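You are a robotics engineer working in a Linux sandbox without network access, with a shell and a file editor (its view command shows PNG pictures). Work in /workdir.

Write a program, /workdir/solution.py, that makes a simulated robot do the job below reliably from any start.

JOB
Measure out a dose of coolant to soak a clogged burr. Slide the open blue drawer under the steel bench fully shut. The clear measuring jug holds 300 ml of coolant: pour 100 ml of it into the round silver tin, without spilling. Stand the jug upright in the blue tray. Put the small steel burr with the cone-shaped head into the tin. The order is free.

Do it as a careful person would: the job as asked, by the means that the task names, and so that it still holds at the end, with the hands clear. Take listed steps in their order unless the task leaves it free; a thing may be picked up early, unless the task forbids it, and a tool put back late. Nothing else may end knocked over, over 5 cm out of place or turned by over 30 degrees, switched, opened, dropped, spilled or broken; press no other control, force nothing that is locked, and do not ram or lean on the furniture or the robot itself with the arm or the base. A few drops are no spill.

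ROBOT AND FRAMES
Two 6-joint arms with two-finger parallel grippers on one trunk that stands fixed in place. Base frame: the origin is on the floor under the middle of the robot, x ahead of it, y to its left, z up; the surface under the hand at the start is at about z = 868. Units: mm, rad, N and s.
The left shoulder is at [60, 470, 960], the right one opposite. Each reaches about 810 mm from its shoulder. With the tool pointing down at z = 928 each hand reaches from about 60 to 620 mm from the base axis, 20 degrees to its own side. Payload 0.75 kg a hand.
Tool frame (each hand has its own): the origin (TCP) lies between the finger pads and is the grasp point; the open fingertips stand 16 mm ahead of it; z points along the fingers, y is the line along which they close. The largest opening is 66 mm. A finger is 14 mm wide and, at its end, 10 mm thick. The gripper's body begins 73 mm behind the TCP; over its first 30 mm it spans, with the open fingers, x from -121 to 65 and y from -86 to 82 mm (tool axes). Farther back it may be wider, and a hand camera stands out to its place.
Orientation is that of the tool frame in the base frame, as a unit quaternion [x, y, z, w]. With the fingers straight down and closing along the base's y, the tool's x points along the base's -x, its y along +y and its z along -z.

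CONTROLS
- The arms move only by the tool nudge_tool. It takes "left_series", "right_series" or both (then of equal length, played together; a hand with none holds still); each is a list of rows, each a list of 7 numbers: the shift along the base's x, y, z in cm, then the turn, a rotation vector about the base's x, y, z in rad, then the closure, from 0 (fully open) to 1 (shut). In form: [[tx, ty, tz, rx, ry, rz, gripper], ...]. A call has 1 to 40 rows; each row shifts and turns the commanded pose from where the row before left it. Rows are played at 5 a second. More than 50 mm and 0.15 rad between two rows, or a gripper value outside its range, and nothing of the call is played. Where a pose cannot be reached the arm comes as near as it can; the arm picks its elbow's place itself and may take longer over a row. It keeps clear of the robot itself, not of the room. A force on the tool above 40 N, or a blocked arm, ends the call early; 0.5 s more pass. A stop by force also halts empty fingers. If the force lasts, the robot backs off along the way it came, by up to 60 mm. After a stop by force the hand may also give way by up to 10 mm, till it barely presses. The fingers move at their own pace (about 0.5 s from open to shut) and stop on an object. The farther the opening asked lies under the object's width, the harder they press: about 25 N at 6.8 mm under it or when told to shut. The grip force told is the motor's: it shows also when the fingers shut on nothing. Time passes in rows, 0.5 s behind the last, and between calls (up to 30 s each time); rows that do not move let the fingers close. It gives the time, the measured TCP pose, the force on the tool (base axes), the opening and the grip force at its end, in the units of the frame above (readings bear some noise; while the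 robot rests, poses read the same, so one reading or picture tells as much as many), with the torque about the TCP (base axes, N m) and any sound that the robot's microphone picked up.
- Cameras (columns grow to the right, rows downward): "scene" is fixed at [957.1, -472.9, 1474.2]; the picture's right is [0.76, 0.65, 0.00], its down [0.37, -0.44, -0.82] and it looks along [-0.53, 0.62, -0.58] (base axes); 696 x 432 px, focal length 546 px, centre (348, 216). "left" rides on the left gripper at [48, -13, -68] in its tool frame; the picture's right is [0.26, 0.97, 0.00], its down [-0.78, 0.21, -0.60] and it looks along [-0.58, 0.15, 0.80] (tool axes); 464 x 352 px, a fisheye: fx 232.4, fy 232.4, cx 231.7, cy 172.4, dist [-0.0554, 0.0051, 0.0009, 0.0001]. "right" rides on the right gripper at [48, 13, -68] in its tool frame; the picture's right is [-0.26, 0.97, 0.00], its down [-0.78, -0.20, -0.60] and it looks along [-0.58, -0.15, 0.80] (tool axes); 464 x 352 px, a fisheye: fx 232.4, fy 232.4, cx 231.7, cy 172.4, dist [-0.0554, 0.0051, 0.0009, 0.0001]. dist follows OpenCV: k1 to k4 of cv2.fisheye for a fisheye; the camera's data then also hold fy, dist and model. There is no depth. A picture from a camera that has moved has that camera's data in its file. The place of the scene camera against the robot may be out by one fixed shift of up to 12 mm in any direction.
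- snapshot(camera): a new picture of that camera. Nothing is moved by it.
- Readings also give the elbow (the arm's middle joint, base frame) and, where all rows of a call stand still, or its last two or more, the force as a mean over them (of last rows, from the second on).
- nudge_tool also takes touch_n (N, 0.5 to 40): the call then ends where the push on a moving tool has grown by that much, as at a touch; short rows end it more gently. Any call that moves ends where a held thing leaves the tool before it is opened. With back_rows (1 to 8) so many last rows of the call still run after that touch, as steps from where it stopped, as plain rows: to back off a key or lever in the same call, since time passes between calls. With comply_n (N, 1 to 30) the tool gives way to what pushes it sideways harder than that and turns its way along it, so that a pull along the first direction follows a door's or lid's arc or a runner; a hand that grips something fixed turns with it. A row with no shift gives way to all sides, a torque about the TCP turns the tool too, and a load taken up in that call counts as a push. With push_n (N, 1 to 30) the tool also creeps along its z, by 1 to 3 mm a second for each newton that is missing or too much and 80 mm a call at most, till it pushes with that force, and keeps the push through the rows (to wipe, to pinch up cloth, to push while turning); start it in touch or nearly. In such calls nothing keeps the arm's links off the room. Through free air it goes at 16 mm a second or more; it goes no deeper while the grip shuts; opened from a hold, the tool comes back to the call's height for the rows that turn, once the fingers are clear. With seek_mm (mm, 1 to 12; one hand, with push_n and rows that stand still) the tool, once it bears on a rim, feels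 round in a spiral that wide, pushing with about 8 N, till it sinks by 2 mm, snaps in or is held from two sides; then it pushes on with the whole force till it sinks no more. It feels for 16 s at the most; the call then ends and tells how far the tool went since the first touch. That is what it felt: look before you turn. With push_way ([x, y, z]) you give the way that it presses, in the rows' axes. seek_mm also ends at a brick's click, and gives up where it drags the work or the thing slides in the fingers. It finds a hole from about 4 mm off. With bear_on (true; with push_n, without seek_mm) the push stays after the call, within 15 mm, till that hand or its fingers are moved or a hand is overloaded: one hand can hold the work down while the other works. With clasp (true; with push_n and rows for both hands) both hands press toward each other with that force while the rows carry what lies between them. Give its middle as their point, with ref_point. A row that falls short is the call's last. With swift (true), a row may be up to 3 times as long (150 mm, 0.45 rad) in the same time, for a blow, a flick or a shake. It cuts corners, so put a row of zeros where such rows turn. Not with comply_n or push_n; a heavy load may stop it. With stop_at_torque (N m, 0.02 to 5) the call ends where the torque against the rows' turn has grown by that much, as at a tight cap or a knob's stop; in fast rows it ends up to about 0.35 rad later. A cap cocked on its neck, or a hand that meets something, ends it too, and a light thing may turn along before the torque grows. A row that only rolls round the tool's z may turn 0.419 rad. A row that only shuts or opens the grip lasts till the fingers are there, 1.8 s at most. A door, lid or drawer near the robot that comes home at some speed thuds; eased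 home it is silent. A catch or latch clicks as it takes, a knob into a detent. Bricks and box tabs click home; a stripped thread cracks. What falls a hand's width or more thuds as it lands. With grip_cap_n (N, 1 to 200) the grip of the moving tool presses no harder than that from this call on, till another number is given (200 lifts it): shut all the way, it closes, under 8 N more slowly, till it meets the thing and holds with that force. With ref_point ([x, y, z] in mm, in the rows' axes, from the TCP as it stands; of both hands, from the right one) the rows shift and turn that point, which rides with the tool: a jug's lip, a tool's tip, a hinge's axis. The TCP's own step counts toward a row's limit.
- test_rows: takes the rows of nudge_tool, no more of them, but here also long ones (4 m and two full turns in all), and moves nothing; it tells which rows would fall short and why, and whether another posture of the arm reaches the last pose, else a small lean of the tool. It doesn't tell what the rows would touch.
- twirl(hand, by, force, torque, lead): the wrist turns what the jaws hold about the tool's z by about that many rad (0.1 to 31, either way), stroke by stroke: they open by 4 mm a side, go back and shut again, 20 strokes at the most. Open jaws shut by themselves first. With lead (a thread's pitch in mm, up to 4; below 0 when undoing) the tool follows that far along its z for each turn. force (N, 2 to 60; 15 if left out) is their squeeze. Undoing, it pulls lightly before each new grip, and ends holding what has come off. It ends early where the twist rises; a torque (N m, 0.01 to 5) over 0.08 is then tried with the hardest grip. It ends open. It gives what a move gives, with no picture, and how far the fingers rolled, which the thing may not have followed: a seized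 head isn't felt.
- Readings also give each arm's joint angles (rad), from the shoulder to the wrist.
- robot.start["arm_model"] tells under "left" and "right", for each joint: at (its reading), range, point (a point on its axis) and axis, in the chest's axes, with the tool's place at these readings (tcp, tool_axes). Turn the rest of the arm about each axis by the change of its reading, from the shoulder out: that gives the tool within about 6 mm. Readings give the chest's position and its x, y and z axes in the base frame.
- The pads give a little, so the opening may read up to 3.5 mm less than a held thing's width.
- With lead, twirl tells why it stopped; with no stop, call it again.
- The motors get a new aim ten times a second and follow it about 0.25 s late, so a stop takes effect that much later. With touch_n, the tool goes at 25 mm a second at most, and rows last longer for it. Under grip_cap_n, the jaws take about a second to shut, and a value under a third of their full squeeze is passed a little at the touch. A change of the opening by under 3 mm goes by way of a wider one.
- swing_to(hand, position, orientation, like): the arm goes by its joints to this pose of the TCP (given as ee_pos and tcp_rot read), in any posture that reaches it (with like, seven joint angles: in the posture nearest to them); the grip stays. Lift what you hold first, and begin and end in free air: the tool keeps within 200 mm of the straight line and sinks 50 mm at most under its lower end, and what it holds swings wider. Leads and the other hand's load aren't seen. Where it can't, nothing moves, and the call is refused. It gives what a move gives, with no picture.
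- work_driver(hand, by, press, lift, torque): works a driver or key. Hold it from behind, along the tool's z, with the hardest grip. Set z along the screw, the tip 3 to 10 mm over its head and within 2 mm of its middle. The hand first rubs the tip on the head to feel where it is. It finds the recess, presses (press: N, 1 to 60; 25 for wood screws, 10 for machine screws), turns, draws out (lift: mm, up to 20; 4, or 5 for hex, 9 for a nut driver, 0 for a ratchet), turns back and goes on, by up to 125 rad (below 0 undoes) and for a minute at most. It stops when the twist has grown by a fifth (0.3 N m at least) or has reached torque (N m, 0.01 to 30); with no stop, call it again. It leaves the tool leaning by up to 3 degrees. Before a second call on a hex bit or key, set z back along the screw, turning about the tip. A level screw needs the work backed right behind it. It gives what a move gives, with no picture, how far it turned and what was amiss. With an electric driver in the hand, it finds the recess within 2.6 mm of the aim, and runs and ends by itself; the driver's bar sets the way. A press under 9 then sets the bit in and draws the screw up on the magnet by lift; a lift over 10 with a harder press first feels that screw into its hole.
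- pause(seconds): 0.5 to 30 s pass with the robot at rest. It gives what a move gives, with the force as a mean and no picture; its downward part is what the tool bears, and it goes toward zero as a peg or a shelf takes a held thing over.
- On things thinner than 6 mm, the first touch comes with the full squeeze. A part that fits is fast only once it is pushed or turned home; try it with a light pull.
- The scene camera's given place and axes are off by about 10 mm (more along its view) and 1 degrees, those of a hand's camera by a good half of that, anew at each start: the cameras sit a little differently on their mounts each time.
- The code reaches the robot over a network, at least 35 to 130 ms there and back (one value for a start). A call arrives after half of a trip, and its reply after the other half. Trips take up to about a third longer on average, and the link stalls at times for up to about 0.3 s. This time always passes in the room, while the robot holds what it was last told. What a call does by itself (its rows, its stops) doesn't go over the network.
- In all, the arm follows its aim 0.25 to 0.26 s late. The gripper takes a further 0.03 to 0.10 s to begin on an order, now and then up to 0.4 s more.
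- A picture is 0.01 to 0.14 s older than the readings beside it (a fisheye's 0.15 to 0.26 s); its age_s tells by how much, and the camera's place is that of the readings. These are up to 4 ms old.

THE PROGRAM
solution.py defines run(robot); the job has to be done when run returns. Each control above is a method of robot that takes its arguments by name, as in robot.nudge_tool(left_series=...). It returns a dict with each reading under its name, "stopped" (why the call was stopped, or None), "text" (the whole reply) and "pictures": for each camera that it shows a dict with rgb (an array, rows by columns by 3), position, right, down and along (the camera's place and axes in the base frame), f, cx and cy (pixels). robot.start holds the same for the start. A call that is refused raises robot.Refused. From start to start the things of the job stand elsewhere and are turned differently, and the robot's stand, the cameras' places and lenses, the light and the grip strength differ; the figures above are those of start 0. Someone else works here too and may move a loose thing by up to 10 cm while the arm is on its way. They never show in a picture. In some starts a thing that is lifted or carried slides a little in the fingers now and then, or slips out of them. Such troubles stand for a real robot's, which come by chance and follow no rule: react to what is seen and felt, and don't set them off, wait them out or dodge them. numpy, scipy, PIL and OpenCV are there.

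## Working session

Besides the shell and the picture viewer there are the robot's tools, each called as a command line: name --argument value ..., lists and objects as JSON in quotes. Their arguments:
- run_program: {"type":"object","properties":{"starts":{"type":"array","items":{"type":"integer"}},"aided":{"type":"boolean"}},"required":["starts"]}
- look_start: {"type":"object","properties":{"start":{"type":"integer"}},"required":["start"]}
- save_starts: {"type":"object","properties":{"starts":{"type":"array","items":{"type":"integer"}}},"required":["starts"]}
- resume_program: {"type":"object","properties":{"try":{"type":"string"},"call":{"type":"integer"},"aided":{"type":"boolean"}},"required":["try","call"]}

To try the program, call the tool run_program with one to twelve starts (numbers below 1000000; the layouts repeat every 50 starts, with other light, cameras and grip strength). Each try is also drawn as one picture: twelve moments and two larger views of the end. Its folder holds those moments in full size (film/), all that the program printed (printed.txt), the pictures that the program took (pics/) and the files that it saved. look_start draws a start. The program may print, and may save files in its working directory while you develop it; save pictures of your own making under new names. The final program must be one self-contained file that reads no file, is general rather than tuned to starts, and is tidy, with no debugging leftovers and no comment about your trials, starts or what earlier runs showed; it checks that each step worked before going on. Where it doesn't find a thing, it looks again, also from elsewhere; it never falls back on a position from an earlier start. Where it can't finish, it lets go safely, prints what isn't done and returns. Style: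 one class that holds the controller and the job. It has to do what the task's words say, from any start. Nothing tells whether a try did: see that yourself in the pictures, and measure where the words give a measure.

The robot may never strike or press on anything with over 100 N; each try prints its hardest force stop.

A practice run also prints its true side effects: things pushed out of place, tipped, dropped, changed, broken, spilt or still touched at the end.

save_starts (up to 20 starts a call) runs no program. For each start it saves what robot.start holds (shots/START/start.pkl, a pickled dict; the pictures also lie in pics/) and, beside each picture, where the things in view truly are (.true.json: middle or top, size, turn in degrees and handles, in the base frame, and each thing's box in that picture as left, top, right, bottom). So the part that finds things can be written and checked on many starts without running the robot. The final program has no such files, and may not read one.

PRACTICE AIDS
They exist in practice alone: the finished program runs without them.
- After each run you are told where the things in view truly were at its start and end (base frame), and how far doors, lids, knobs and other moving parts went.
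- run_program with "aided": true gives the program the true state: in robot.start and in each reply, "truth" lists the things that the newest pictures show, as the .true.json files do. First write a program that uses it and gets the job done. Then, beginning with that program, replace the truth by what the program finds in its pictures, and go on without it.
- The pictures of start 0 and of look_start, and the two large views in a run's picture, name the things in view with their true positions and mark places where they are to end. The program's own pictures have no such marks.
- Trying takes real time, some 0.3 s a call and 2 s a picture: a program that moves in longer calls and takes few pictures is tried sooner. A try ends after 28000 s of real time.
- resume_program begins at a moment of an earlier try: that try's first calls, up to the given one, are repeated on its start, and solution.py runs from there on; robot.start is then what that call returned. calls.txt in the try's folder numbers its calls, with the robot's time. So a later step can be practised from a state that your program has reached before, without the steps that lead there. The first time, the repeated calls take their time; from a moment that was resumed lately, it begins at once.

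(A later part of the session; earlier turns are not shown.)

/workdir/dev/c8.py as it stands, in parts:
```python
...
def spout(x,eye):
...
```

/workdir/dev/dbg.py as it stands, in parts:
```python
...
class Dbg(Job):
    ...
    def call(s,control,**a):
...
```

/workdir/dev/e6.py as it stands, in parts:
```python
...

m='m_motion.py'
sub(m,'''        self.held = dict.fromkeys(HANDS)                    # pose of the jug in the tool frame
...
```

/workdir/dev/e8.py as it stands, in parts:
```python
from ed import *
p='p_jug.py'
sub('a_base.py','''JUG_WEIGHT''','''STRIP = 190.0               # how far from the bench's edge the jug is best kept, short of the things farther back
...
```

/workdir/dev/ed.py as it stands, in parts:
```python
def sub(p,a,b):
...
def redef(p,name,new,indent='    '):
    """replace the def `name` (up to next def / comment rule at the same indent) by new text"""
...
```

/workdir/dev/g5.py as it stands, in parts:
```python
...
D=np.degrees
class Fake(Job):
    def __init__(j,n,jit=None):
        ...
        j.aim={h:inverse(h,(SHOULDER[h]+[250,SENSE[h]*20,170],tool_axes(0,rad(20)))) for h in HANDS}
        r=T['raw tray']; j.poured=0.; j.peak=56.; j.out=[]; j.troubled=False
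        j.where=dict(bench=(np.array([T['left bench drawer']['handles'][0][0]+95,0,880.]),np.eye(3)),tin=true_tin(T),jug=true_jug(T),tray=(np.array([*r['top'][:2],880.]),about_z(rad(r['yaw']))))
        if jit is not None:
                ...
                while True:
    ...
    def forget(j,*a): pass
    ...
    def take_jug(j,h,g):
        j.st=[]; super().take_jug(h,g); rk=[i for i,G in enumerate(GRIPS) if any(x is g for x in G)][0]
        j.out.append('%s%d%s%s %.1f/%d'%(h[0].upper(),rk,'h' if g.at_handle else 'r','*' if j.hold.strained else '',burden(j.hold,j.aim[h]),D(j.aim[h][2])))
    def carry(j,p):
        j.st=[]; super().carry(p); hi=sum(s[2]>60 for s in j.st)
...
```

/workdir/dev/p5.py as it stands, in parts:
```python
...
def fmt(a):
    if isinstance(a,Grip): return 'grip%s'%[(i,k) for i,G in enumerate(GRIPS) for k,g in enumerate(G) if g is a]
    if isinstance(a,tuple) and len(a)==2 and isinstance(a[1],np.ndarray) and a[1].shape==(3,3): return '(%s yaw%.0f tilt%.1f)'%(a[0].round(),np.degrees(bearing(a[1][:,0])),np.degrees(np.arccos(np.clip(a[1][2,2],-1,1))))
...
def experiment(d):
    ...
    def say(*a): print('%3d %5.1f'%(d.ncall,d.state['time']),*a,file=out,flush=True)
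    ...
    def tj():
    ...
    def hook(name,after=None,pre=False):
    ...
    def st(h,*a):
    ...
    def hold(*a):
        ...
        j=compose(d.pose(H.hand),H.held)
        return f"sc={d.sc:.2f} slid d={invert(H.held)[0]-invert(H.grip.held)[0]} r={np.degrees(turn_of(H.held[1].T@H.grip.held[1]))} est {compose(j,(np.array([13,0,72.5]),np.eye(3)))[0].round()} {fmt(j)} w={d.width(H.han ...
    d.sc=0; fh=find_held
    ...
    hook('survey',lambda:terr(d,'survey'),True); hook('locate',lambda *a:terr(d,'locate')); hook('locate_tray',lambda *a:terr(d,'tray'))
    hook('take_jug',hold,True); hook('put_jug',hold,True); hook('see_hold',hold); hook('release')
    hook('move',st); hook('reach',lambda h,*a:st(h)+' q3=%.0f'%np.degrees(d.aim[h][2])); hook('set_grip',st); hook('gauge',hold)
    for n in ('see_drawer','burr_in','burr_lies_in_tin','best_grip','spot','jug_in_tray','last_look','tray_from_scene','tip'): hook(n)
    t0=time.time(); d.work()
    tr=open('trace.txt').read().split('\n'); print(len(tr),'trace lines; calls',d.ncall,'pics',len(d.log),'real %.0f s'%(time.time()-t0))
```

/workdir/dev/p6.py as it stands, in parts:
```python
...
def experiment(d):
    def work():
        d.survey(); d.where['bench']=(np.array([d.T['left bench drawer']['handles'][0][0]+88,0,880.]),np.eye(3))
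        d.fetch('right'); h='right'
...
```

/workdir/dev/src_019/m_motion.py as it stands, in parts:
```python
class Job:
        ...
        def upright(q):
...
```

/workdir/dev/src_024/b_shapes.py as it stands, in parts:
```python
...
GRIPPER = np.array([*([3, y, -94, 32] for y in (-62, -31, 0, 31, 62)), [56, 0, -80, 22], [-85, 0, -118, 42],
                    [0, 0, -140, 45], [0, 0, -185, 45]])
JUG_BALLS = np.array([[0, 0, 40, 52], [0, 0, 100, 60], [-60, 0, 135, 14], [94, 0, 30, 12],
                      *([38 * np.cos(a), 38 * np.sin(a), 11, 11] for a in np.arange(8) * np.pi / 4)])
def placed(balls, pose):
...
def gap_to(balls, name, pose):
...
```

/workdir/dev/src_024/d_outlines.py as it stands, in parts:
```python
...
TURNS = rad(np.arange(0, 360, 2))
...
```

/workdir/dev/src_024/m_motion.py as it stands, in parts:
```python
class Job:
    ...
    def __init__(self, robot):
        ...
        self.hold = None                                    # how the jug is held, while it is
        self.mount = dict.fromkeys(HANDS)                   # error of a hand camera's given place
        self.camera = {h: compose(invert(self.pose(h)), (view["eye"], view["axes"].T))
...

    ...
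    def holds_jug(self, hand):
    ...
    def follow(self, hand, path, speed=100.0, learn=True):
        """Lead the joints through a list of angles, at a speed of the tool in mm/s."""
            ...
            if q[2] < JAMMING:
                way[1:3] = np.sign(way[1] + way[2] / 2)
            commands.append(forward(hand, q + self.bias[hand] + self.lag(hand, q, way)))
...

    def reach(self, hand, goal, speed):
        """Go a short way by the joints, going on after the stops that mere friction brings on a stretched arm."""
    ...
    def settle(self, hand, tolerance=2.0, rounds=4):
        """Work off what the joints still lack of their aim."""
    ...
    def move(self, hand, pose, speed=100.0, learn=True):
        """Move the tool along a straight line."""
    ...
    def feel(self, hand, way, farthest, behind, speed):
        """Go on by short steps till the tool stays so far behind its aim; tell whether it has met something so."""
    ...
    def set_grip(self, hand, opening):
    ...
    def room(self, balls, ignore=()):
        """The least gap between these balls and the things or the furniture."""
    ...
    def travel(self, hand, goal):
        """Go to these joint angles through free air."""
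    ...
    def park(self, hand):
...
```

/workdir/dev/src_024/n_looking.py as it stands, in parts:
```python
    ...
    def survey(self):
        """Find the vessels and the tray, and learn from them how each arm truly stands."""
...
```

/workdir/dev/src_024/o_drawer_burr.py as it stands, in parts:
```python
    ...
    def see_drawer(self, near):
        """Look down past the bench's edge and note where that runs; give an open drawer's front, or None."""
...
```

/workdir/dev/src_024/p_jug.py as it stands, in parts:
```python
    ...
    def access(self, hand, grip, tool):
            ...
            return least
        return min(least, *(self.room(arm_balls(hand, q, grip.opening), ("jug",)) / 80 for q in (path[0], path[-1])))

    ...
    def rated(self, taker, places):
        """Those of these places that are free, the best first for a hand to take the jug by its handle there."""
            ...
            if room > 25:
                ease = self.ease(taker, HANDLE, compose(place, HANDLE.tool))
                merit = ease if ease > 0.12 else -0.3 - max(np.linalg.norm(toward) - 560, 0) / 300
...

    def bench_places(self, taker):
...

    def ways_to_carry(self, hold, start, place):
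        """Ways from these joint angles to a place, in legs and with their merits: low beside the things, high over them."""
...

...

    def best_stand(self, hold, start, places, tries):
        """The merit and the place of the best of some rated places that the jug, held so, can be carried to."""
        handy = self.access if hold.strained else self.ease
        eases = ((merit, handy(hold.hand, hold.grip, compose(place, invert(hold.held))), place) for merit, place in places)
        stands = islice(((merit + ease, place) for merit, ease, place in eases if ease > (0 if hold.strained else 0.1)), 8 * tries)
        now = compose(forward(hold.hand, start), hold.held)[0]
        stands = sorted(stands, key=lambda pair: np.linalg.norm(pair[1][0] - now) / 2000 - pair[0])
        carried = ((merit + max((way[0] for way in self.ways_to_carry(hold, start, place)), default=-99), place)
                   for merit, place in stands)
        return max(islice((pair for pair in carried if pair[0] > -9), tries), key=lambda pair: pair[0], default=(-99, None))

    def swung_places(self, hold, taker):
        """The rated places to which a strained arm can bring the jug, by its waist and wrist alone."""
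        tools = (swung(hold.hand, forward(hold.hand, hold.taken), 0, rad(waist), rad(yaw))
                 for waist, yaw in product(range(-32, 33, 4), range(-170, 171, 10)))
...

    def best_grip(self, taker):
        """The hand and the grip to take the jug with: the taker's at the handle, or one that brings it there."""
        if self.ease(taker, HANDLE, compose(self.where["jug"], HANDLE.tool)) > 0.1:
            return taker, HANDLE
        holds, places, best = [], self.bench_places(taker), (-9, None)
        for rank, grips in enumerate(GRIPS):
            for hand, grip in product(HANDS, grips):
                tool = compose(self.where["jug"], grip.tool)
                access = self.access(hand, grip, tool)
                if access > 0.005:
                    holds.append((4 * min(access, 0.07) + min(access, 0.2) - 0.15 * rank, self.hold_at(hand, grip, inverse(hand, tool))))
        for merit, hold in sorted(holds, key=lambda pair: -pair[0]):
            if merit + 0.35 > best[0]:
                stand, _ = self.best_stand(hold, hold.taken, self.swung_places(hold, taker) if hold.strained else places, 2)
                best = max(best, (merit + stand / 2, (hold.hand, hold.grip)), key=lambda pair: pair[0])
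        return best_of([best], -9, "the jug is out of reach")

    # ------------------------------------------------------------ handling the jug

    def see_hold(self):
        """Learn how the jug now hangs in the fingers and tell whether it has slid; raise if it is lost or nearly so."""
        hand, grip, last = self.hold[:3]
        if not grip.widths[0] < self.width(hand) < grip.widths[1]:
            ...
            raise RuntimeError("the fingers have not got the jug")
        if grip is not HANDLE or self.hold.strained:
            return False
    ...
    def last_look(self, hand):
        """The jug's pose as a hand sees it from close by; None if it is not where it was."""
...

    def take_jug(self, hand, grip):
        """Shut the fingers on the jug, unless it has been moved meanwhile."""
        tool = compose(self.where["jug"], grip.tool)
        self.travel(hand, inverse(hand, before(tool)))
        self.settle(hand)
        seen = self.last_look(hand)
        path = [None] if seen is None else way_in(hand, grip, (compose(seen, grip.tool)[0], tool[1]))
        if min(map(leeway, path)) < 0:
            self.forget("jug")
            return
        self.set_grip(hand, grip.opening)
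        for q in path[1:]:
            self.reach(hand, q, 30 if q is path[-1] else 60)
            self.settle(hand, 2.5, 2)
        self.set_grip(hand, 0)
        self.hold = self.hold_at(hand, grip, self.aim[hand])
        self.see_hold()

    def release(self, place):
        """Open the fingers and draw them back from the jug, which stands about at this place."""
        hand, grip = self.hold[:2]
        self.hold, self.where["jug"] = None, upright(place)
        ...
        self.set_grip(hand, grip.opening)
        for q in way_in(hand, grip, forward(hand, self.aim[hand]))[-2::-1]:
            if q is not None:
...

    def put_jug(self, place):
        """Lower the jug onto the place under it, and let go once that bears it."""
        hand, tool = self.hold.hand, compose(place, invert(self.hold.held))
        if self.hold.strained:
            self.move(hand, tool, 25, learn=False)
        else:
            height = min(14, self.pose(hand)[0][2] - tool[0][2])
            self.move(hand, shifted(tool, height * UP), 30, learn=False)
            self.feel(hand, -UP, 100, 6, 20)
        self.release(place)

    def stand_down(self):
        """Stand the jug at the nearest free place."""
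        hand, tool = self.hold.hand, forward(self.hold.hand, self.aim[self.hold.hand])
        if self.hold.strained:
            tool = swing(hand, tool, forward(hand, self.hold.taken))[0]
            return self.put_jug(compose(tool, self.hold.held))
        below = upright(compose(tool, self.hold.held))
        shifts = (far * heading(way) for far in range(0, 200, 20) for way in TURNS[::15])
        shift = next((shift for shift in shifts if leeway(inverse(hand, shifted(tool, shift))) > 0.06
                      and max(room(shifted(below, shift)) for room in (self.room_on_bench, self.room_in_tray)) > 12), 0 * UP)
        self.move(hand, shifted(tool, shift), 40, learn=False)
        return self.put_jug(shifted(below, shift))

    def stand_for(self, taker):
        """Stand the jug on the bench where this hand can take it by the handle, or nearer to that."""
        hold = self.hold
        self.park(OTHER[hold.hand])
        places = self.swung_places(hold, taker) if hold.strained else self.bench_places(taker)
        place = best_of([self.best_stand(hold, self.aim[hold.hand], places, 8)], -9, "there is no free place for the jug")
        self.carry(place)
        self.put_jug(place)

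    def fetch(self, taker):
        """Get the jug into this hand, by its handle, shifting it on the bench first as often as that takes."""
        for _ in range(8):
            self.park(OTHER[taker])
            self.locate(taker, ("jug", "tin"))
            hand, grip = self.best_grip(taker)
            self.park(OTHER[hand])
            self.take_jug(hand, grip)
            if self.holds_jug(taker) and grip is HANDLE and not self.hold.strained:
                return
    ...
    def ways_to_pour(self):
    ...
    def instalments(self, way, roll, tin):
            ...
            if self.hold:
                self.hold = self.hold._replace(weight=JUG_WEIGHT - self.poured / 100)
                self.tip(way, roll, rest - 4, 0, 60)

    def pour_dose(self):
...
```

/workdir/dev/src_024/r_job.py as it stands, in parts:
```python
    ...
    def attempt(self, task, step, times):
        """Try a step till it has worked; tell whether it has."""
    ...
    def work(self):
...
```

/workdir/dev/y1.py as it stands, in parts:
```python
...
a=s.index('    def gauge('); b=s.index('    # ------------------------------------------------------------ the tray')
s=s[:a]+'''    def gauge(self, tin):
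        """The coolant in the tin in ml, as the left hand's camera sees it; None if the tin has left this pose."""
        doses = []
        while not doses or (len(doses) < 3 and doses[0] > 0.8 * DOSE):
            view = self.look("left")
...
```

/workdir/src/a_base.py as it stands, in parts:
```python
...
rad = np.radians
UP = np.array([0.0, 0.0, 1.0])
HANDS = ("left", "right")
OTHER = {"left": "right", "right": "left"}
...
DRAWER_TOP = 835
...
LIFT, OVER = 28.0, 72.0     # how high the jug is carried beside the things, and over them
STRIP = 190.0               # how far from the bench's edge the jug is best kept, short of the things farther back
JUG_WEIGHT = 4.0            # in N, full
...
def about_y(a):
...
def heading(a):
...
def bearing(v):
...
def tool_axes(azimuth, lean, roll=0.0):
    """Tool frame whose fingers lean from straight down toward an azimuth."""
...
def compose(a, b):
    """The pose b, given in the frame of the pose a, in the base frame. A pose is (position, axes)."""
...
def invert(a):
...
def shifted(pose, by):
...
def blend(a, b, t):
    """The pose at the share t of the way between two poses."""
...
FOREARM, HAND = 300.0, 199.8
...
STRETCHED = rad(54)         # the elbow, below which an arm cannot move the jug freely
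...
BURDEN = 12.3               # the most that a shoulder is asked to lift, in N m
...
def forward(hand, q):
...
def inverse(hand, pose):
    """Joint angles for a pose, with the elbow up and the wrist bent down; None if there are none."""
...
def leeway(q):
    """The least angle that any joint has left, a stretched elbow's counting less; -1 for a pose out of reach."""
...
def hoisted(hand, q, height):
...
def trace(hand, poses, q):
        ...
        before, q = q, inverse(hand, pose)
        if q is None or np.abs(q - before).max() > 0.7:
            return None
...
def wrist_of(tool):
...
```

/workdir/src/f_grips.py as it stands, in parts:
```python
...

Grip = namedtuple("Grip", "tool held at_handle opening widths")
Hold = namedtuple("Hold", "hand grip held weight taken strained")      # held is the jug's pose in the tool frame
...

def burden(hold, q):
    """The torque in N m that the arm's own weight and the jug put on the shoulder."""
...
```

```bash
cd /workdir/dev && python - <<'E'
from ed import *
sub('m_motion.py','''        self.mount = dict.fromkeys''','''        self.missed = []                                    # where the wrist was to be in grips that failed
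        self.mount = dict.fromkeys''')
p='/workdir/src/f_grips.py'; s=open(p).read()
i=s.index('Grip = namedtuple'); j=s.index('def burden')
s=s[:i]+'''Grip = namedtuple("Grip", "tool held at_handle opening widths nod firmness")
Hold = namedtuple("Hold", "hand grip held weight")      # the jug's pose in the tool frame; no weight while it is slid


def handle_grip(lean, height, firmness):
    """The fingers pinch the handle, and in shutting brace their tips against the wall."""
    axes = tool_axes(np.pi, rad(lean))
    tool = np.array([43 + height / 11, 0, height]) - 16 * axes[:, 2], axes
    return Grip(tool, invert(shifted(tool, [8, 0, 0])), True, 66, (15, 30), rad(lean - 50) / 2, firmness)


def rim_grips(lean, depth, ahead, firmness):
    """One finger inside the wall and one outside, anywhere but at the handle or the spout."""
    for side in rad([*range(45, 146, 10), *range(-145, -44, 10)]):
        for way in (side + np.pi / 2, side - np.pi / 2):
            axes = tool_axes(way, rad(lean))
            tips = 55 * heading(side) + ahead * heading(way) + (145 - depth) * UP
            tool = tips - axes @ [3.5, 0, 16], axes
            if gap_to(placed(GRIPPER, tool), "jug", (np.zeros(3), np.eye(3))) > -6:
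                yield Grip(tool, invert(tool), False, 36, (0.5, 18), rad(17), firmness)


HANDLE = handle_grip(50, 55, 0.2)       # the one grip that the jug is lifted with; the others only slide it
GRIPS = [HANDLE, handle_grip(62, 60, 0.17), handle_grip(72, 75, 0.14),
         *rim_grips(45, 33, 26, 0.14), *rim_grips(55, 18, 18, 0.07), *rim_grips(60, 14, 18, 0)]


def way_in(hand, grip, tool):
    """Joint angles on the way to a grip, from where the hand looks: along the fingers to the handle, from above to the rim."""
    q, before = inverse(hand, tool), shifted(tool, -80 * tool[1][:, 2])
    nodding = before[1] @ about_y(grip.nod)
    looking = wrist_of(before) + HAND * nodding[:, 2], nodding
    between = [inverse(hand, blend(before, tool, 0.5))] if grip.at_handle else [hoisted(hand, q, 55), hoisted(hand, q, 24)]
    return [inverse(hand, looking), inverse(hand, before), *between, q]


'''+s[j:]
open(p,'w').write(s)
E
python - <<'E'
from vis import *
for g in GRIPS[:4]+GRIPS[-1:]:
    n=g.tool[1]@about_y(g.nod); print(np.degrees(np.arccos(-g.tool[1][2,2])),np.degrees(np.arccos(-n[2,2])), (placed(GRIPPER,g.tool)[:,2]-GRIPPER[:,3]).min(), gap_to(placed(GRIPPER,g.tool),'jug',(np.zeros(3),np.eye(3))))
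print(len(GRIPS))
E
git -C /workdir status 2>/dev/null | head -1; diff src_024/a_base.py ../src/a_base.py | head -40
```

```text
50.0 50.0 51.80912171524501 2.1932515721472043
62.000000000000014 56.00000000000002 33.624204827345565 14.987195357385104
72.00000000000001 61.00000000000001 29.406466547466344 23.361449593773557
45.00000000000001 28.000000000000007 120.75914498161481 13.135299321113507
59.999999999999986 42.999999999999986 111.533666301317 11.571760509680992
117
92c92
< STRETCHED = rad(56)         # the elbow, below which an arm cannot carry the jug freely
---
> STRETCHED = rad(54)         # the elbow, below which an arm cannot move the jug freely
207,208c207,211
< def swing(hand, start, goal, bulge=0, lead=0):
<     """Poses of the tool, all as high and as tilted as the goal, that swing round from the start's place to it."""
---
> def swing(hand, start, goal, bulge):
>     """Poses of the tool, all as high and as tilted as the goal, that swing round from the start's place to it.
> 
>     Halfway they stray from the even course by bulge: outward in mm, and at the waist and the wrist in rad.
>     """
213,215c216,217
<     back, t = polar(start) - polar(goal), np.linspace(1, 0, 200)[:, None]
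<     steps = back * t + np.array([4 * bulge, 0, lead * back[2]]) * t * (1 - t)
<     poses = [swung(hand, goal, *step) for step in steps]
---
>     t = np.linspace(1, 0, 100)[:, None]
>     poses = [swung(hand, goal, *step) for step in (polar(start) - polar(goal)) * t + 4 * t * (1 - t) * bulge]
217c219
<     gone = np.r_[0, np.linalg.norm(np.diff(ends, axis=0), axis=2).max(axis=1).cumsum() + 1e-6 * np.arange(1, 200)]
---
>     gone = np.r_[0, (np.linalg.norm(np.diff(ends, axis=0), axis=2).max(axis=1) + 1e-6).cumsum()]
```

```bash
cd /workdir/dev && python - <<'E'
from ed import *
P='p_jug.py'
redef(P,'hold_at','''
    def weight(self):
        return JUG_WEIGHT - self.poured / 100

    def hold_at(self, hand, grip, q):
        """The hold that a hand has on the standing jug at these joint angles: one to lift it, or else to slide it."""
        hold, tool = Hold(hand, grip, grip.held, self.weight()), forward(hand, q)
        if grip is HANDLE and q[2] > STRETCHED and burden(hold, q) < BURDEN:
            return hold
        return Hold(hand, grip, compose(invert(tool), upright(compose(tool, grip.held))), 0)
''')
redef(P,'ease','''
    def ease(self, hand, tool):
        """As access to the handle, but the shoulder has to lift the jug too; from about 0.1 on the arm carries it freely."""
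        access, hold = self.access(hand, HANDLE, tool), Hold(hand, HANDLE, HANDLE.held, self.weight())
        return access if access <= 0 else min(access, 0.08 + (BURDEN - burden(hold, inverse(hand, tool))) / 5)
''')
sub(P,'''for q in (path[0], path[-1])))''','''for q in (*path[:2], path[-1])))''')
sub(P,'self.ease(taker, HANDLE, compose(place, HANDLE.tool))','self.ease(taker, compose(place, HANDLE.tool))')
redef(P,'ways_to_carry','''
    def swung_places(self, hold, start, taker):
        """The rated places to which a stretched arm can slide the jug, by its waist and wrist alone."""
        tools = (swung(hold.hand, forward(hold.hand, start), 0, rad(waist), rad(yaw))
                 for waist, yaw in product(range(-33, 34, 3), range(-170, 171, 10)))
        return self.rated(taker, (compose(tool, hold.held) for tool in tools if leeway(inverse(hold.hand, tool)) > 0))

    def courses(self, hold, start, goal):
        """Swings of the held jug that keep it over the bench: the tool's poses, the room and the jug's place at each."""
        for out, waist in product((0, -35, 35, -70) if start[2] > STRETCHED else (0,), (0, 0.05, -0.05, 0.11, -0.11)):
            poses = swing(hold.hand, forward(hold.hand, start), goal, [out, waist, 0])
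            jugs = [compose(pose, hold.held) for pose in poses]
            places = np.array([jug[0] for jug in jugs]) - self.where["bench"][0]
            if places[:, 0].min() > min(places[0, 0] - 5, places[-1, 0] - 5, 50):
                yield poses, np.array([self.room(np.vstack([placed(GRIPPER, pose), placed(JUG_BALLS, jug)]), ("jug", "bench"))
                                       for pose, jug in zip(poses, jugs)]), places

    def ways_to_carry(self, hold, start, place):
        """Ways from these joint angles to a place, in legs and with their merits: low beside the things, high over them."""
        for poses, rooms, places in self.courses(hold, start, shifted(compose(place, invert(hold.held)), LIFT * UP)):
            tight = rooms < np.clip(min(rooms[0], rooms[-1]) - 3, 5, 20)
            legs, cost = [], len(poses) / 10 + np.clip(40 - rooms, 0, 30).sum() / 30 + max(places[:, 0].max() - STRIP - 100, 0) / 5
            for high, steps in groupby(range(len(poses) - 1), lambda k: tight[k] or tight[k + 1]):
                steps = list(steps)
                path = [inverse(hold.hand, shifted(pose, high * (OVER - LIFT) * UP)) for pose in poses[steps[0]:steps[-1] + 2]]
                legs += [path[:1], *(path[k:k + 2] for k in range(1, len(path), 2))] if high else [path[:1], path[1:]]
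                cost += high * len(steps) / 2
            path = [start, *(q for leg in legs for q in leg)]
            if all(q is not None for q in path) and np.abs(np.diff(path, axis=0)).max() < 0.7:
                strain = max(max(burden(hold, q) - BURDEN, 4 * (STRETCHED - q[2])) for q in path[1:])
                if strain < 0.4:
                    yield -(cost + 20 * max(strain + 0.4, 0)) / 100, legs

    def ways_to_slide(self, hold, start, place):
        """Ways to slide the jug to a place, with their merits; among the things farther back it keeps to its own lane."""
        for poses, rooms, places in self.courses(hold, start, compose(place, invert(hold.held))):
            depth, aside = places[:, 0], np.abs(places[:, 1] - places[0, 1])
            astray = np.minimum(depth - STRIP - 15, aside - 30 - 0.6 * (depth[0] - depth)).max()
            path = trace(hold.hand, poses, start) if astray < 0 and rooms.min() > min(rooms[0] - 3, 15) else None
            if path is not None and min(q[2] for q in path) > min(start[2], STRETCHED) - 0.02:
                yield -(len(poses) + np.clip(40 - rooms, 0, 30).sum() / 5) / 300, path
''')
redef(P,'best_stand','''
    def best_stand(self, hold, start, places, tries):
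        """The merit and the place of the best of some rated places that the jug, held so, can be brought to."""
        def handy(place):
            tool = compose(place, invert(hold.held))
            return self.ease(hold.hand, tool) if hold.weight else self.access(hold.hand, hold.grip, tool)

        eases = ((merit, handy(place), place) for merit, place in places)
        stands = islice(((merit + ease, place) for merit, ease, place in eases if ease > (0.1 if hold.weight else 0)), 10 * tries)
        now, ways = compose(forward(hold.hand, start), hold.held)[0], self.ways_to_carry if hold.weight else self.ways_to_slide
        stands = sorted(stands, key=lambda pair: np.linalg.norm(pair[1][0] - now) / 2000 - pair[0])
        brought = ((merit + max((way[0] for way in ways(hold, start, place)), default=-99), place) for merit, place in stands)
        return max(islice((pair for pair in brought if pair[0] > -9), tries), key=lambda pair: pair[0], default=(-99, None))
''')
s=open('../src/'+P).read()
i=s.rindex('    def swung_places'); j=s.index('    def best_grip'); s=s[:i]+s[j:]; open('../src/'+P,'w').write(s)
redef(P,'best_grip','''
    def best_grip(self, taker):
        """The hand and the grip to take the jug with: the taker's at the handle, or one that brings it there."""
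        def misses(tool):
            return sum(np.linalg.norm(wrist - wrist_of(tool)) < 45 for wrist in self.missed)

        tool = compose(self.where["jug"], HANDLE.tool)
        if self.ease(taker, tool) > 0.1 and misses(tool) < 2:
            return taker, HANDLE
        grips, places, best = [], self.bench_places(taker), (-9, None)
        for hand, grip in product(HANDS, GRIPS):
            tool = compose(self.where["jug"], grip.tool)
            access, q = self.access(hand, grip, tool), inverse(hand, tool)
            if access > 0.005:
                slack = np.interp(np.degrees(q[2]), [26, 40, 54, 64], [-0.7, -0.3, 0, 0.1])
                grips.append((grip.firmness + slack + min(access, 0.1) - 0.15 * misses(tool), self.hold_at(hand, grip, q), q))
        for merit, hold, q in sorted(grips, key=lambda entry: -entry[0]):
            if merit + 0.35 > best[0]:
                stand, _ = self.best_stand(hold, q, places if q[2] > STRETCHED else self.swung_places(hold, q, taker), 2)
                best = max(best, (merit + stand / 2, (hold.hand, hold.grip)), key=lambda pair: pair[0])
        return best_of([best], -9, "the jug is out of reach")
''')
sub(P,'if grip is not HANDLE or self.hold.strained:','if not self.hold.weight:')
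redef(P,'take_jug','''
    def take_jug(self, hand, grip):
        """Shut the fingers on the jug, unless it has been moved meanwhile."""
        tool = compose(self.where["jug"], grip.tool)
        self.missed.append(wrist_of(tool))
        self.travel(hand, way_in(hand, grip, tool)[0])
        self.settle(hand)
        seen = self.last_look(hand)
        path = [None] if seen is None else way_in(hand, grip, (compose(seen, grip.tool)[0], tool[1]))
        if min(map(leeway, path)) < 0:
            self.forget("jug")
            return
        self.set_grip(hand, grip.opening)
        for q in path[1 if grip.nod else 2:]:
            self.reach(hand, q, 30 if q is path[-1] else 60)
            self.settle(hand, 2.5, 2)
        self.set_grip(hand, 0)
        self.hold = self.hold_at(hand, grip, self.aim[hand])
        self.see_hold()
        self.missed.pop()
''')
sub(P,'forward(hand, self.aim[hand]))[-2::-1]:','forward(hand, self.aim[hand]))[-2:0:-1]:')
redef(P,'put_jug','''
    def put_jug(self, place):
        """Lower the jug onto the place under it, and let go once that bears it."""
        hand, tool = self.hold.hand, compose(place, invert(self.hold.held))
        height = min(14, self.pose(hand)[0][2] - tool[0][2])
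        self.move(hand, shifted(tool, height * UP), 30, learn=False)
        self.feel(hand, -UP, 100, 6, 20)
        self.release(place)
''')
redef(P,'stand_down','''
    def stand_down(self):
        """Stand the jug at the nearest free place."""
        hand, tool = self.hold.hand, forward(self.hold.hand, self.aim[self.hold.hand])
        below = upright(compose(tool, self.hold.held))
        if not self.hold.weight:
            return self.release(below)
        shifts = (far * heading(way) for far in range(0, 200, 20) for way in TURNS[::15])
        shift = next((shift for shift in shifts if leeway(inverse(hand, shifted(tool, shift))) > 0.06
                      and max(room(shifted(below, shift)) for room in (self.room_on_bench, self.room_in_tray)) > 12), 0 * UP)
        self.move(hand, shifted(tool, shift), 40, learn=False)
        return self.put_jug(shifted(below, shift))
''')
redef(P,'stand_for','''
    def stand_for(self, taker):
        """Stand the jug on the bench where this hand can lift it by the handle, or nearer to that."""
        hold, hand = self.hold, self.hold.hand
        self.park(OTHER[hand])
        start = self.aim[hand]
        places = self.bench_places(taker) if hold.weight or start[2] > STRETCHED else self.swung_places(hold, start, taker)
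        place = best_of([self.best_stand(hold, start, places, 8)], -9, "there is no free place for the jug")
        if hold.weight:
            self.carry(place)
            self.put_jug(place)
        else:
            self.follow(hand, best_of(self.ways_to_slide(hold, start, place), -9, "there is no free way for the jug"), 40, learn=False)
            self.stand_down()
''')
sub(P,'if self.holds_jug(taker) and grip is HANDLE and not self.hold.strained:','if self.holds_jug(taker) and self.hold.weight:')
sub(P,'weight=JUG_WEIGHT - self.poured / 100)\n                self.tip','weight=self.weight())\n                self.tip')
sub('m_motion.py','''                way[1:3] = np.sign(way[1] + way[2] / 2)''','''                way[1:3] = 0 if self.holds_jug(hand) else np.sign(way[1] + way[2] / 2)''')
E
python - <<'E'
s=open('/workdir/dev/g5.py').read()
s=s.replace("j.troubled=False\n","j.troubled=False; j.missed=[]\n")
s=s.replace("rk=[i for i,G in enumerate(GRIPS) if any(x is g for x in G)][0]","rk=round(D(np.arccos(-g.tool[1][2,2])))").replace("'*' if j.hold.strained else ''","'' if j.hold.weight else '~'")
s=s.replace("    def carry(j,p):","""    def stand_down(j):
        p=compose(j.pose(j.hold.hand),j.hold.held); j.out.append('~(%d,%d,%d)'%(p[0][0]-j.where['bench'][0][0],p[0][1],D(bearing(p[1][:,0])))); super().stand_down()
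    def carry(j,p):""").replace("[0][0]+95","[0][0]+88")
open('/workdir/dev/g5.py','w').write(s)
E
grep -n "strained\|taken\b" ../src/p_jug.py; cat fake.py | head; (timeout 560 python g5.py 36 19 13 24 6 10 9 0 3 7 > /tmp/a.txt & timeout 560 python g5.py 37 1 16 18 4 22 33 11 30 21 > /tmp/b.txt; wait); cat /tmp/a.txt /tmp/b.txt
```

```text
from vis import *
import glob
exec(''.join(open(f).read() for f in sorted(glob.glob('/workdir/src/[m-y]_*.py'))))
class Bot:
    def __init__(s,n): s.start=load(n)[0]
36 R72h~ 11.1/49 ~(133,-82,151) R45r~ 9.2/68 ~(109,-79,-167) R50h 10.3/99 >(125,-379,-89) H4 b12.1 POUR 70/4 q59 >(80,-20,180) H5 b11.6 L50h 11.8/63 >(239,279,178) H7 b11.9 room67 5s/1
19 R60r~ 11.1/38 ~(95,23,-146) R50h 10.7/96 >(148,-234,-102) H8 b10.6 POUR 55/16 q60 >(110,40,-167) H8 b11.2 L50h 11.0/71 >(214,382,-156) H7 b10.9 room68 5s/1
13 R60r~ 11.0/45 ~(79,-171,80) R45r~ 8.6/71 ~(80,-169,168) R50h 10.0/96 >(137,-394,-110) H8 b10.4 POUR 70/20 q61 >(80,10,180) H8 b12.1 L50h 11.8/65 >(284,223,174) H6 b11.9 room47 10s/4
24 R60r~ 11.0/46 ~(127,-20,-124) R50h 11.1/93 >(131,-341,-89) H8 b11.0 POUR 70/8 q60 >(110,10,180) H5 b11.8 L50h 11.6/69 >(337,281,146) H9 b11.9 X337,281 room46 5s/1
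6 R60r~ 10.9/46 ~(107,37,-35) L55r~ 9.9/63 ~(80,39,-108) R50h 11.6/85 >(118,-236,-92) H9 b11.5 POUR 65/16 q59 >(110,40,-167) H8 b11.9 L50h 11.6/63 >(192,355,145) H8 b11.6 room68 21s/13
10 R60r~ 10.8/50 ~(188,-249,79) R45r~ 7.3/98 ~(140,-260,156) R50h 8.4/109 EXC RuntimeError('there is no free way for the jug')['pour_dose', 'carry', 'carry', 'best_of'][array([609.,   0.]), array([433., -99.])] 9s/7
9 R55r~ 10.9/42 ~(88,-127,-80) R50h 10.7/82 >(177,-358,-111) H5 b10.6 POUR 65/20 q59 >(110,10,180) H8 b11.8 L50h 11.6/69 >(174,250,176) H6 b11.5 room61 8s/5
0 L50h~ 10.0/65 ~(110,-19,-180) R50h 11.3/79 >(204,-275,-96) H8 b11.2 POUR 70/20 q62 >(110,10,180) H8 b11.2 L50h 10.9/76 >(285,328,-165) H6 b10.9 room61 4s/1
3 R55r~ 10.0/62 ~(139,-140,-180) R50h 10.2/98 >(121,-436,-106) H8 b11.6 X313,-280 POUR 60/4 q59 >(110,10,180) H9 b11.8 L50h 11.6/69 >(270,243,-169) H6 b11.5 room61 4s/1
7 R50h 12.2/76 >(158,-346,-84) H5 b12.1 X308,-156 POUR 70/4 q63 >(110,-50,168) H5 b10.9 L50h 11.6/71 >(238,233,124) H7 b11.5 room61 3s/1
37 L72h~ 10.6/64 ~(109,-20,180) R50h 11.3/79 >(148,-337,-78) H5 b11.5 POUR 70/0 q60 >(110,10,180) H5 b11.3 L50h 10.9/76 >(236,260,-175) H6 b10.9 room61 4s/1
1 R55r~ 10.0/63 ~(110,-110,-72) R50h 10.8/78 >(84,-384,-79) b10.8 POUR 70/0 q83 >(110,-50,168) H4 b10.7 L50h 11.6/71 >(169,183,-169) H6 b11.5 room61 8s/5
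16 R55r~ 9.7/67 ~(140,-260,-84) R50h 9.6/90 >(95,-241,-64) b9.8 POUR 70/0 q63 >(110,10,180) H2 b11.9 L50h 10.9/76 >(223,349,-123) H8 b10.9 room60 5s/1
18 L45r~ 9.5/68 ~(110,39,-144) R50h 11.2/92 >(172,-482,-112) H8 b11.1 POUR 60/4 q60 >(110,10,180) H8 b11.2 L50h 10.9/76 >(211,328,-160) H6 b10.9 room61 7s/2
4 R45r~ 9.9/60 ~(140,-110,-167) R50h 9.4/108 >(170,-405,-91) H5 b11.5 X327,-221 POUR 70/4 q63 >(110,-20,180) H9 b10.6 L50h 11.6/66 >(216,234,-141) H7 b11.5 room61 4s/1
22 L62h~ 9.4/85 ~(110,-50,168) R50h 12.0/66 >(109,-334,-83) H4 b12.1 POUR 70/4 q61 >(110,10,180) H5 b11.8 L50h 11.6/69 >(250,316,151) H7 b11.5 room61 5s/1
33 R50h 11.9/74 >(111,-331,-83) H4 b11.9 POUR 70/4 q60 >(80,-20,180) H4 b11.6 L50h 11.8/63 >(219,200,-172) H6 b11.8 room68 3s/1
11 R45r~ 9.6/64 ~(110,-110,-12) R45r~ 8.9/67 ~(80,-139,-120) R50h 8.5/117 >(143,-389,-95) H7 b10.1 POUR 70/8 q59 >(80,-20,180) H5 b11.6 X301,-184 L50h 11.8/63 >(186,317,-130) H8 b11.8 room68 15s/9
30 L50h~ 9.8/75 ~(110,-20,180) R50h 11.3/79 >(178,-348,-111) H8 b11.2 POUR 55/12 q60 >(110,10,180) H8 b11.2 L50h 10.9/76 >(211,399,155) H6 b10.9 room68 5s/1
21 R50h~ 9.9/63 ~(140,-19,-167) R50h 11.1/87 >(103,-273,-68) H3 b11.7 POUR 70/0 q66 >(110,-20,180) H3 b11.4 L50h 11.6/66 >(246,258,-163) H7 b11.6 room68 4s/1
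```

```bash
cd /workdir/dev && cat > z1.py <<'E'
from g5 import *
j=Fake(10)
try: j.pour_dose()
except RuntimeError as e: print(e)
print(j.out, D(j.aim['right']), j.where['tin'][0])
tin=j.where['tin'][0]; way,roll=best_of(j.ways_to_pour(),-1,''); place=upright(pouring(tin,way,roll,0)); print(place[0],D(bearing(place[1][:,0])))
h=j.hold
for poses,rooms,places in j.courses(h,j.aim['right'],shifted(compose(place,invert(h.held)),LIFT*UP)):
    print([None if q is None else D(q).round().astype(int).tolist() for q in (inverse('right',p) for p in poses)]); break
E
python z1.py
```

```text
there is no free way for the jug
['R60r~ 10.8/50', '~(188,-249,79)', 'R45r~ 7.3/98', '~(140,-260,156)', 'R50h 8.4/109'] [ 51.6  13.4 109.8 -59.7  59.3 109.4] [433. -99. 880.]
[ 478.1 -212.3  880. ] -73.15402054167238
[[52, 11, 108, -57, 62, 105], [50, 11, 107, -59, 57, 100], [48, 12, 106, -59, 53, 97], [46, 13, 105, -60, 47, 93], [45, 13, 104, -59, 42, 88], [42, 14, 102, -58, 36, 80], [40, 15, 101, -55, 30, 73], [38, 16, 100, -47, 23, 59], [34, 18, 97, -21, 16, 25], [28, 20, 94, 35, 21, -43], [21, 23, 89, 53, 40, -76], [17, 24, 87, 55, 51, -86], [14, 25, 85, 55, 60, -92], [12, 26, 83, 54, 67, -97], [10, 27, 82, 53, 73, -101], [8, 28, 80, 51, 79, -105], [7, 29, 79, 50, 83, -108], [5, 29, 78, 49, 87, -111]]
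```

```bash
cd /workdir/dev && python - <<'E'
from ed import *
sub('p_jug.py','axis=0)).max() < 0.7:','axis=0)).max() < 1.2:')
sub('a_base.py','np.abs(q - before).max() > 0.7:','np.abs(q - before).max() > 1.2:')
s=open('p5.py').read()
s=s.replace("""'grip%s'%[(i,k) for i,G in enumerate(GRIPS) for k,g in enumerate(G) if g is a]""","""'grip%s%.0f/%d'%('h' if a.at_handle else 'r',np.degrees(np.arccos(-a.tool[1][2,2])),[k for k,g in enumerate(GRIPS) if g is a][0])""")
s=s.replace("{'*' if H.strained else ''}","{'' if H.weight else '~'}")
s=s.replace("hook('release')","hook('release',lambda *a:tj())")
s=s.replace("    t0=time.time(); d.work()","""    fo=d.follow
    def follow(h,path,*a,**k):
        if not(d.holds_jug(h) and not d.hold.weight) or len(path)<3: return fo(h,path,*a,**k)
        r=fo(h,path,*a,**k); d.call('snapshot',camera='scene'); say('SLID',len(path),r and r[:25],st(h),hold()); return r
    d.follow=follow
    t0=time.time(); job(d)""")
s+="def job(d): d.work()\n"
open('p5.py','w').write(s)
open('p7.py','w').write('''def job(d):
    d.survey(); d.see_drawer(np.array([330,180,DRAWER_TOP])); d.say('edge',d.where['bench'][0])
    d.attempt('fetch',lambda:d.fetch('right'),2)
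''')
E
cd .. && dev/build.sh dev/dbg.py dev/p5.py dev/p7.py && python -c "import solution" && cd dev && (timeout 560 python g5.py 10 15 5 26 8 12 28 35 17 29 20 > /tmp/a.txt & timeout 560 python g5.py 25 31 32 38 39 23 2 34 27 14 > /tmp/b.txt; wait); cat /tmp/a.txt /tmp/b.txt | sed 's/POUR.*room/.. /'
```

```text
1759 solution.py
10 R60r~ 10.8/50 ~(188,-249,79) R45r~ 7.3/98 ~(140,-260,156) R50h 8.4/109 >(128,-212,-73) b10.9 .. 68 11s/7
15 R50h 12.2/67 >(113,-362,-79) H5 b12.1 .. 61 3s/1
5 R50h 11.1/91 >(91,-338,-78) H4 b11.5 .. 67 2s/1
26 L50h~ 10.4/58 ~(109,-50,168) R50h 12.0/66 >(145,-331,-93) H8 b12.0 .. 60 6s/3
8 R55r~ 9.8/54 ~(79,-79,-108) R50h 9.7/104 >(144,-342,-94) H7 b10.0 .. 68 9s/5
12 R50h 11.8/72 >(179,-322,-102) H9 b11.8 .. 61 2s/1
28 R50h 10.9/89 >(174,-342,-109) H8 b10.8 .. 60 2s/1
35 R50h 10.7/91 >(169,-371,-87) H6 b11.6 X301,-145 .. 60 3s/1
17 L50h 11.0/95 >(110,10,180) b10.9 R50h 11.4/75 >(139,-309,-70) H4 b11.5 X300,-86 .. 68 4s/1
29 R45r~ 9.2/74 ~(80,-260,156) R50h 8.2/111 >(170,-345,-115) H7 b9.2 .. 67 9s/5
20 R50h 10.8/90 >(141,-345,-100) H7 b10.7 .. 61 3s/1
25 R45r~ 9.1/67 ~(110,-79,-168) R50h 10.3/99 >(106,-351,-96) H8 b11.6 .. 68 4s/1
31 R45r~ 9.6/65 ~(80,-79,-84) R50h 9.8/96 >(188,-324,-92) H7 b10.0 .. 61 13s/9
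32 R50h 10.2/98 >(180,-406,-122) H7 b10.1 .. 68 2s/1
38 R45r~ 8.9/78 ~(110,-139,-84) R50h 9.7/94 >(190,-418,-104) H6 b9.6 .. 60 6s/2
39 R45r~ 9.3/70 ~(109,-200,156) R50h 9.0/101 >(200,-457,-103) H9 b10.1 .. 68 8s/4
23 R50h 11.1/74 >(200,-342,-94) H8 b11.1 .. 61 3s/2
2 R45r~ 8.8/76 ~(80,-140,156) R50h 9.8/90 >(177,-350,-95) H9 b11.4 .. 61 10s/7
34 R45r~ 8.1/87 ~(110,-110,-72) R50h 10.8/78 >(103,-428,-87) H7 b10.9 .. 68 7s/3
27 R45r~ 8.0/80 ~(140,-169,-120) R50h 8.3/117 >(182,-510,-105) H7 b10.0 .. 68 5s/2
14 L50h~ 9.9/65 ~(109,-20,180) R50h 11.3/79 >(184,-449,-97) H9 b11.2 .. 61 5s/2
```

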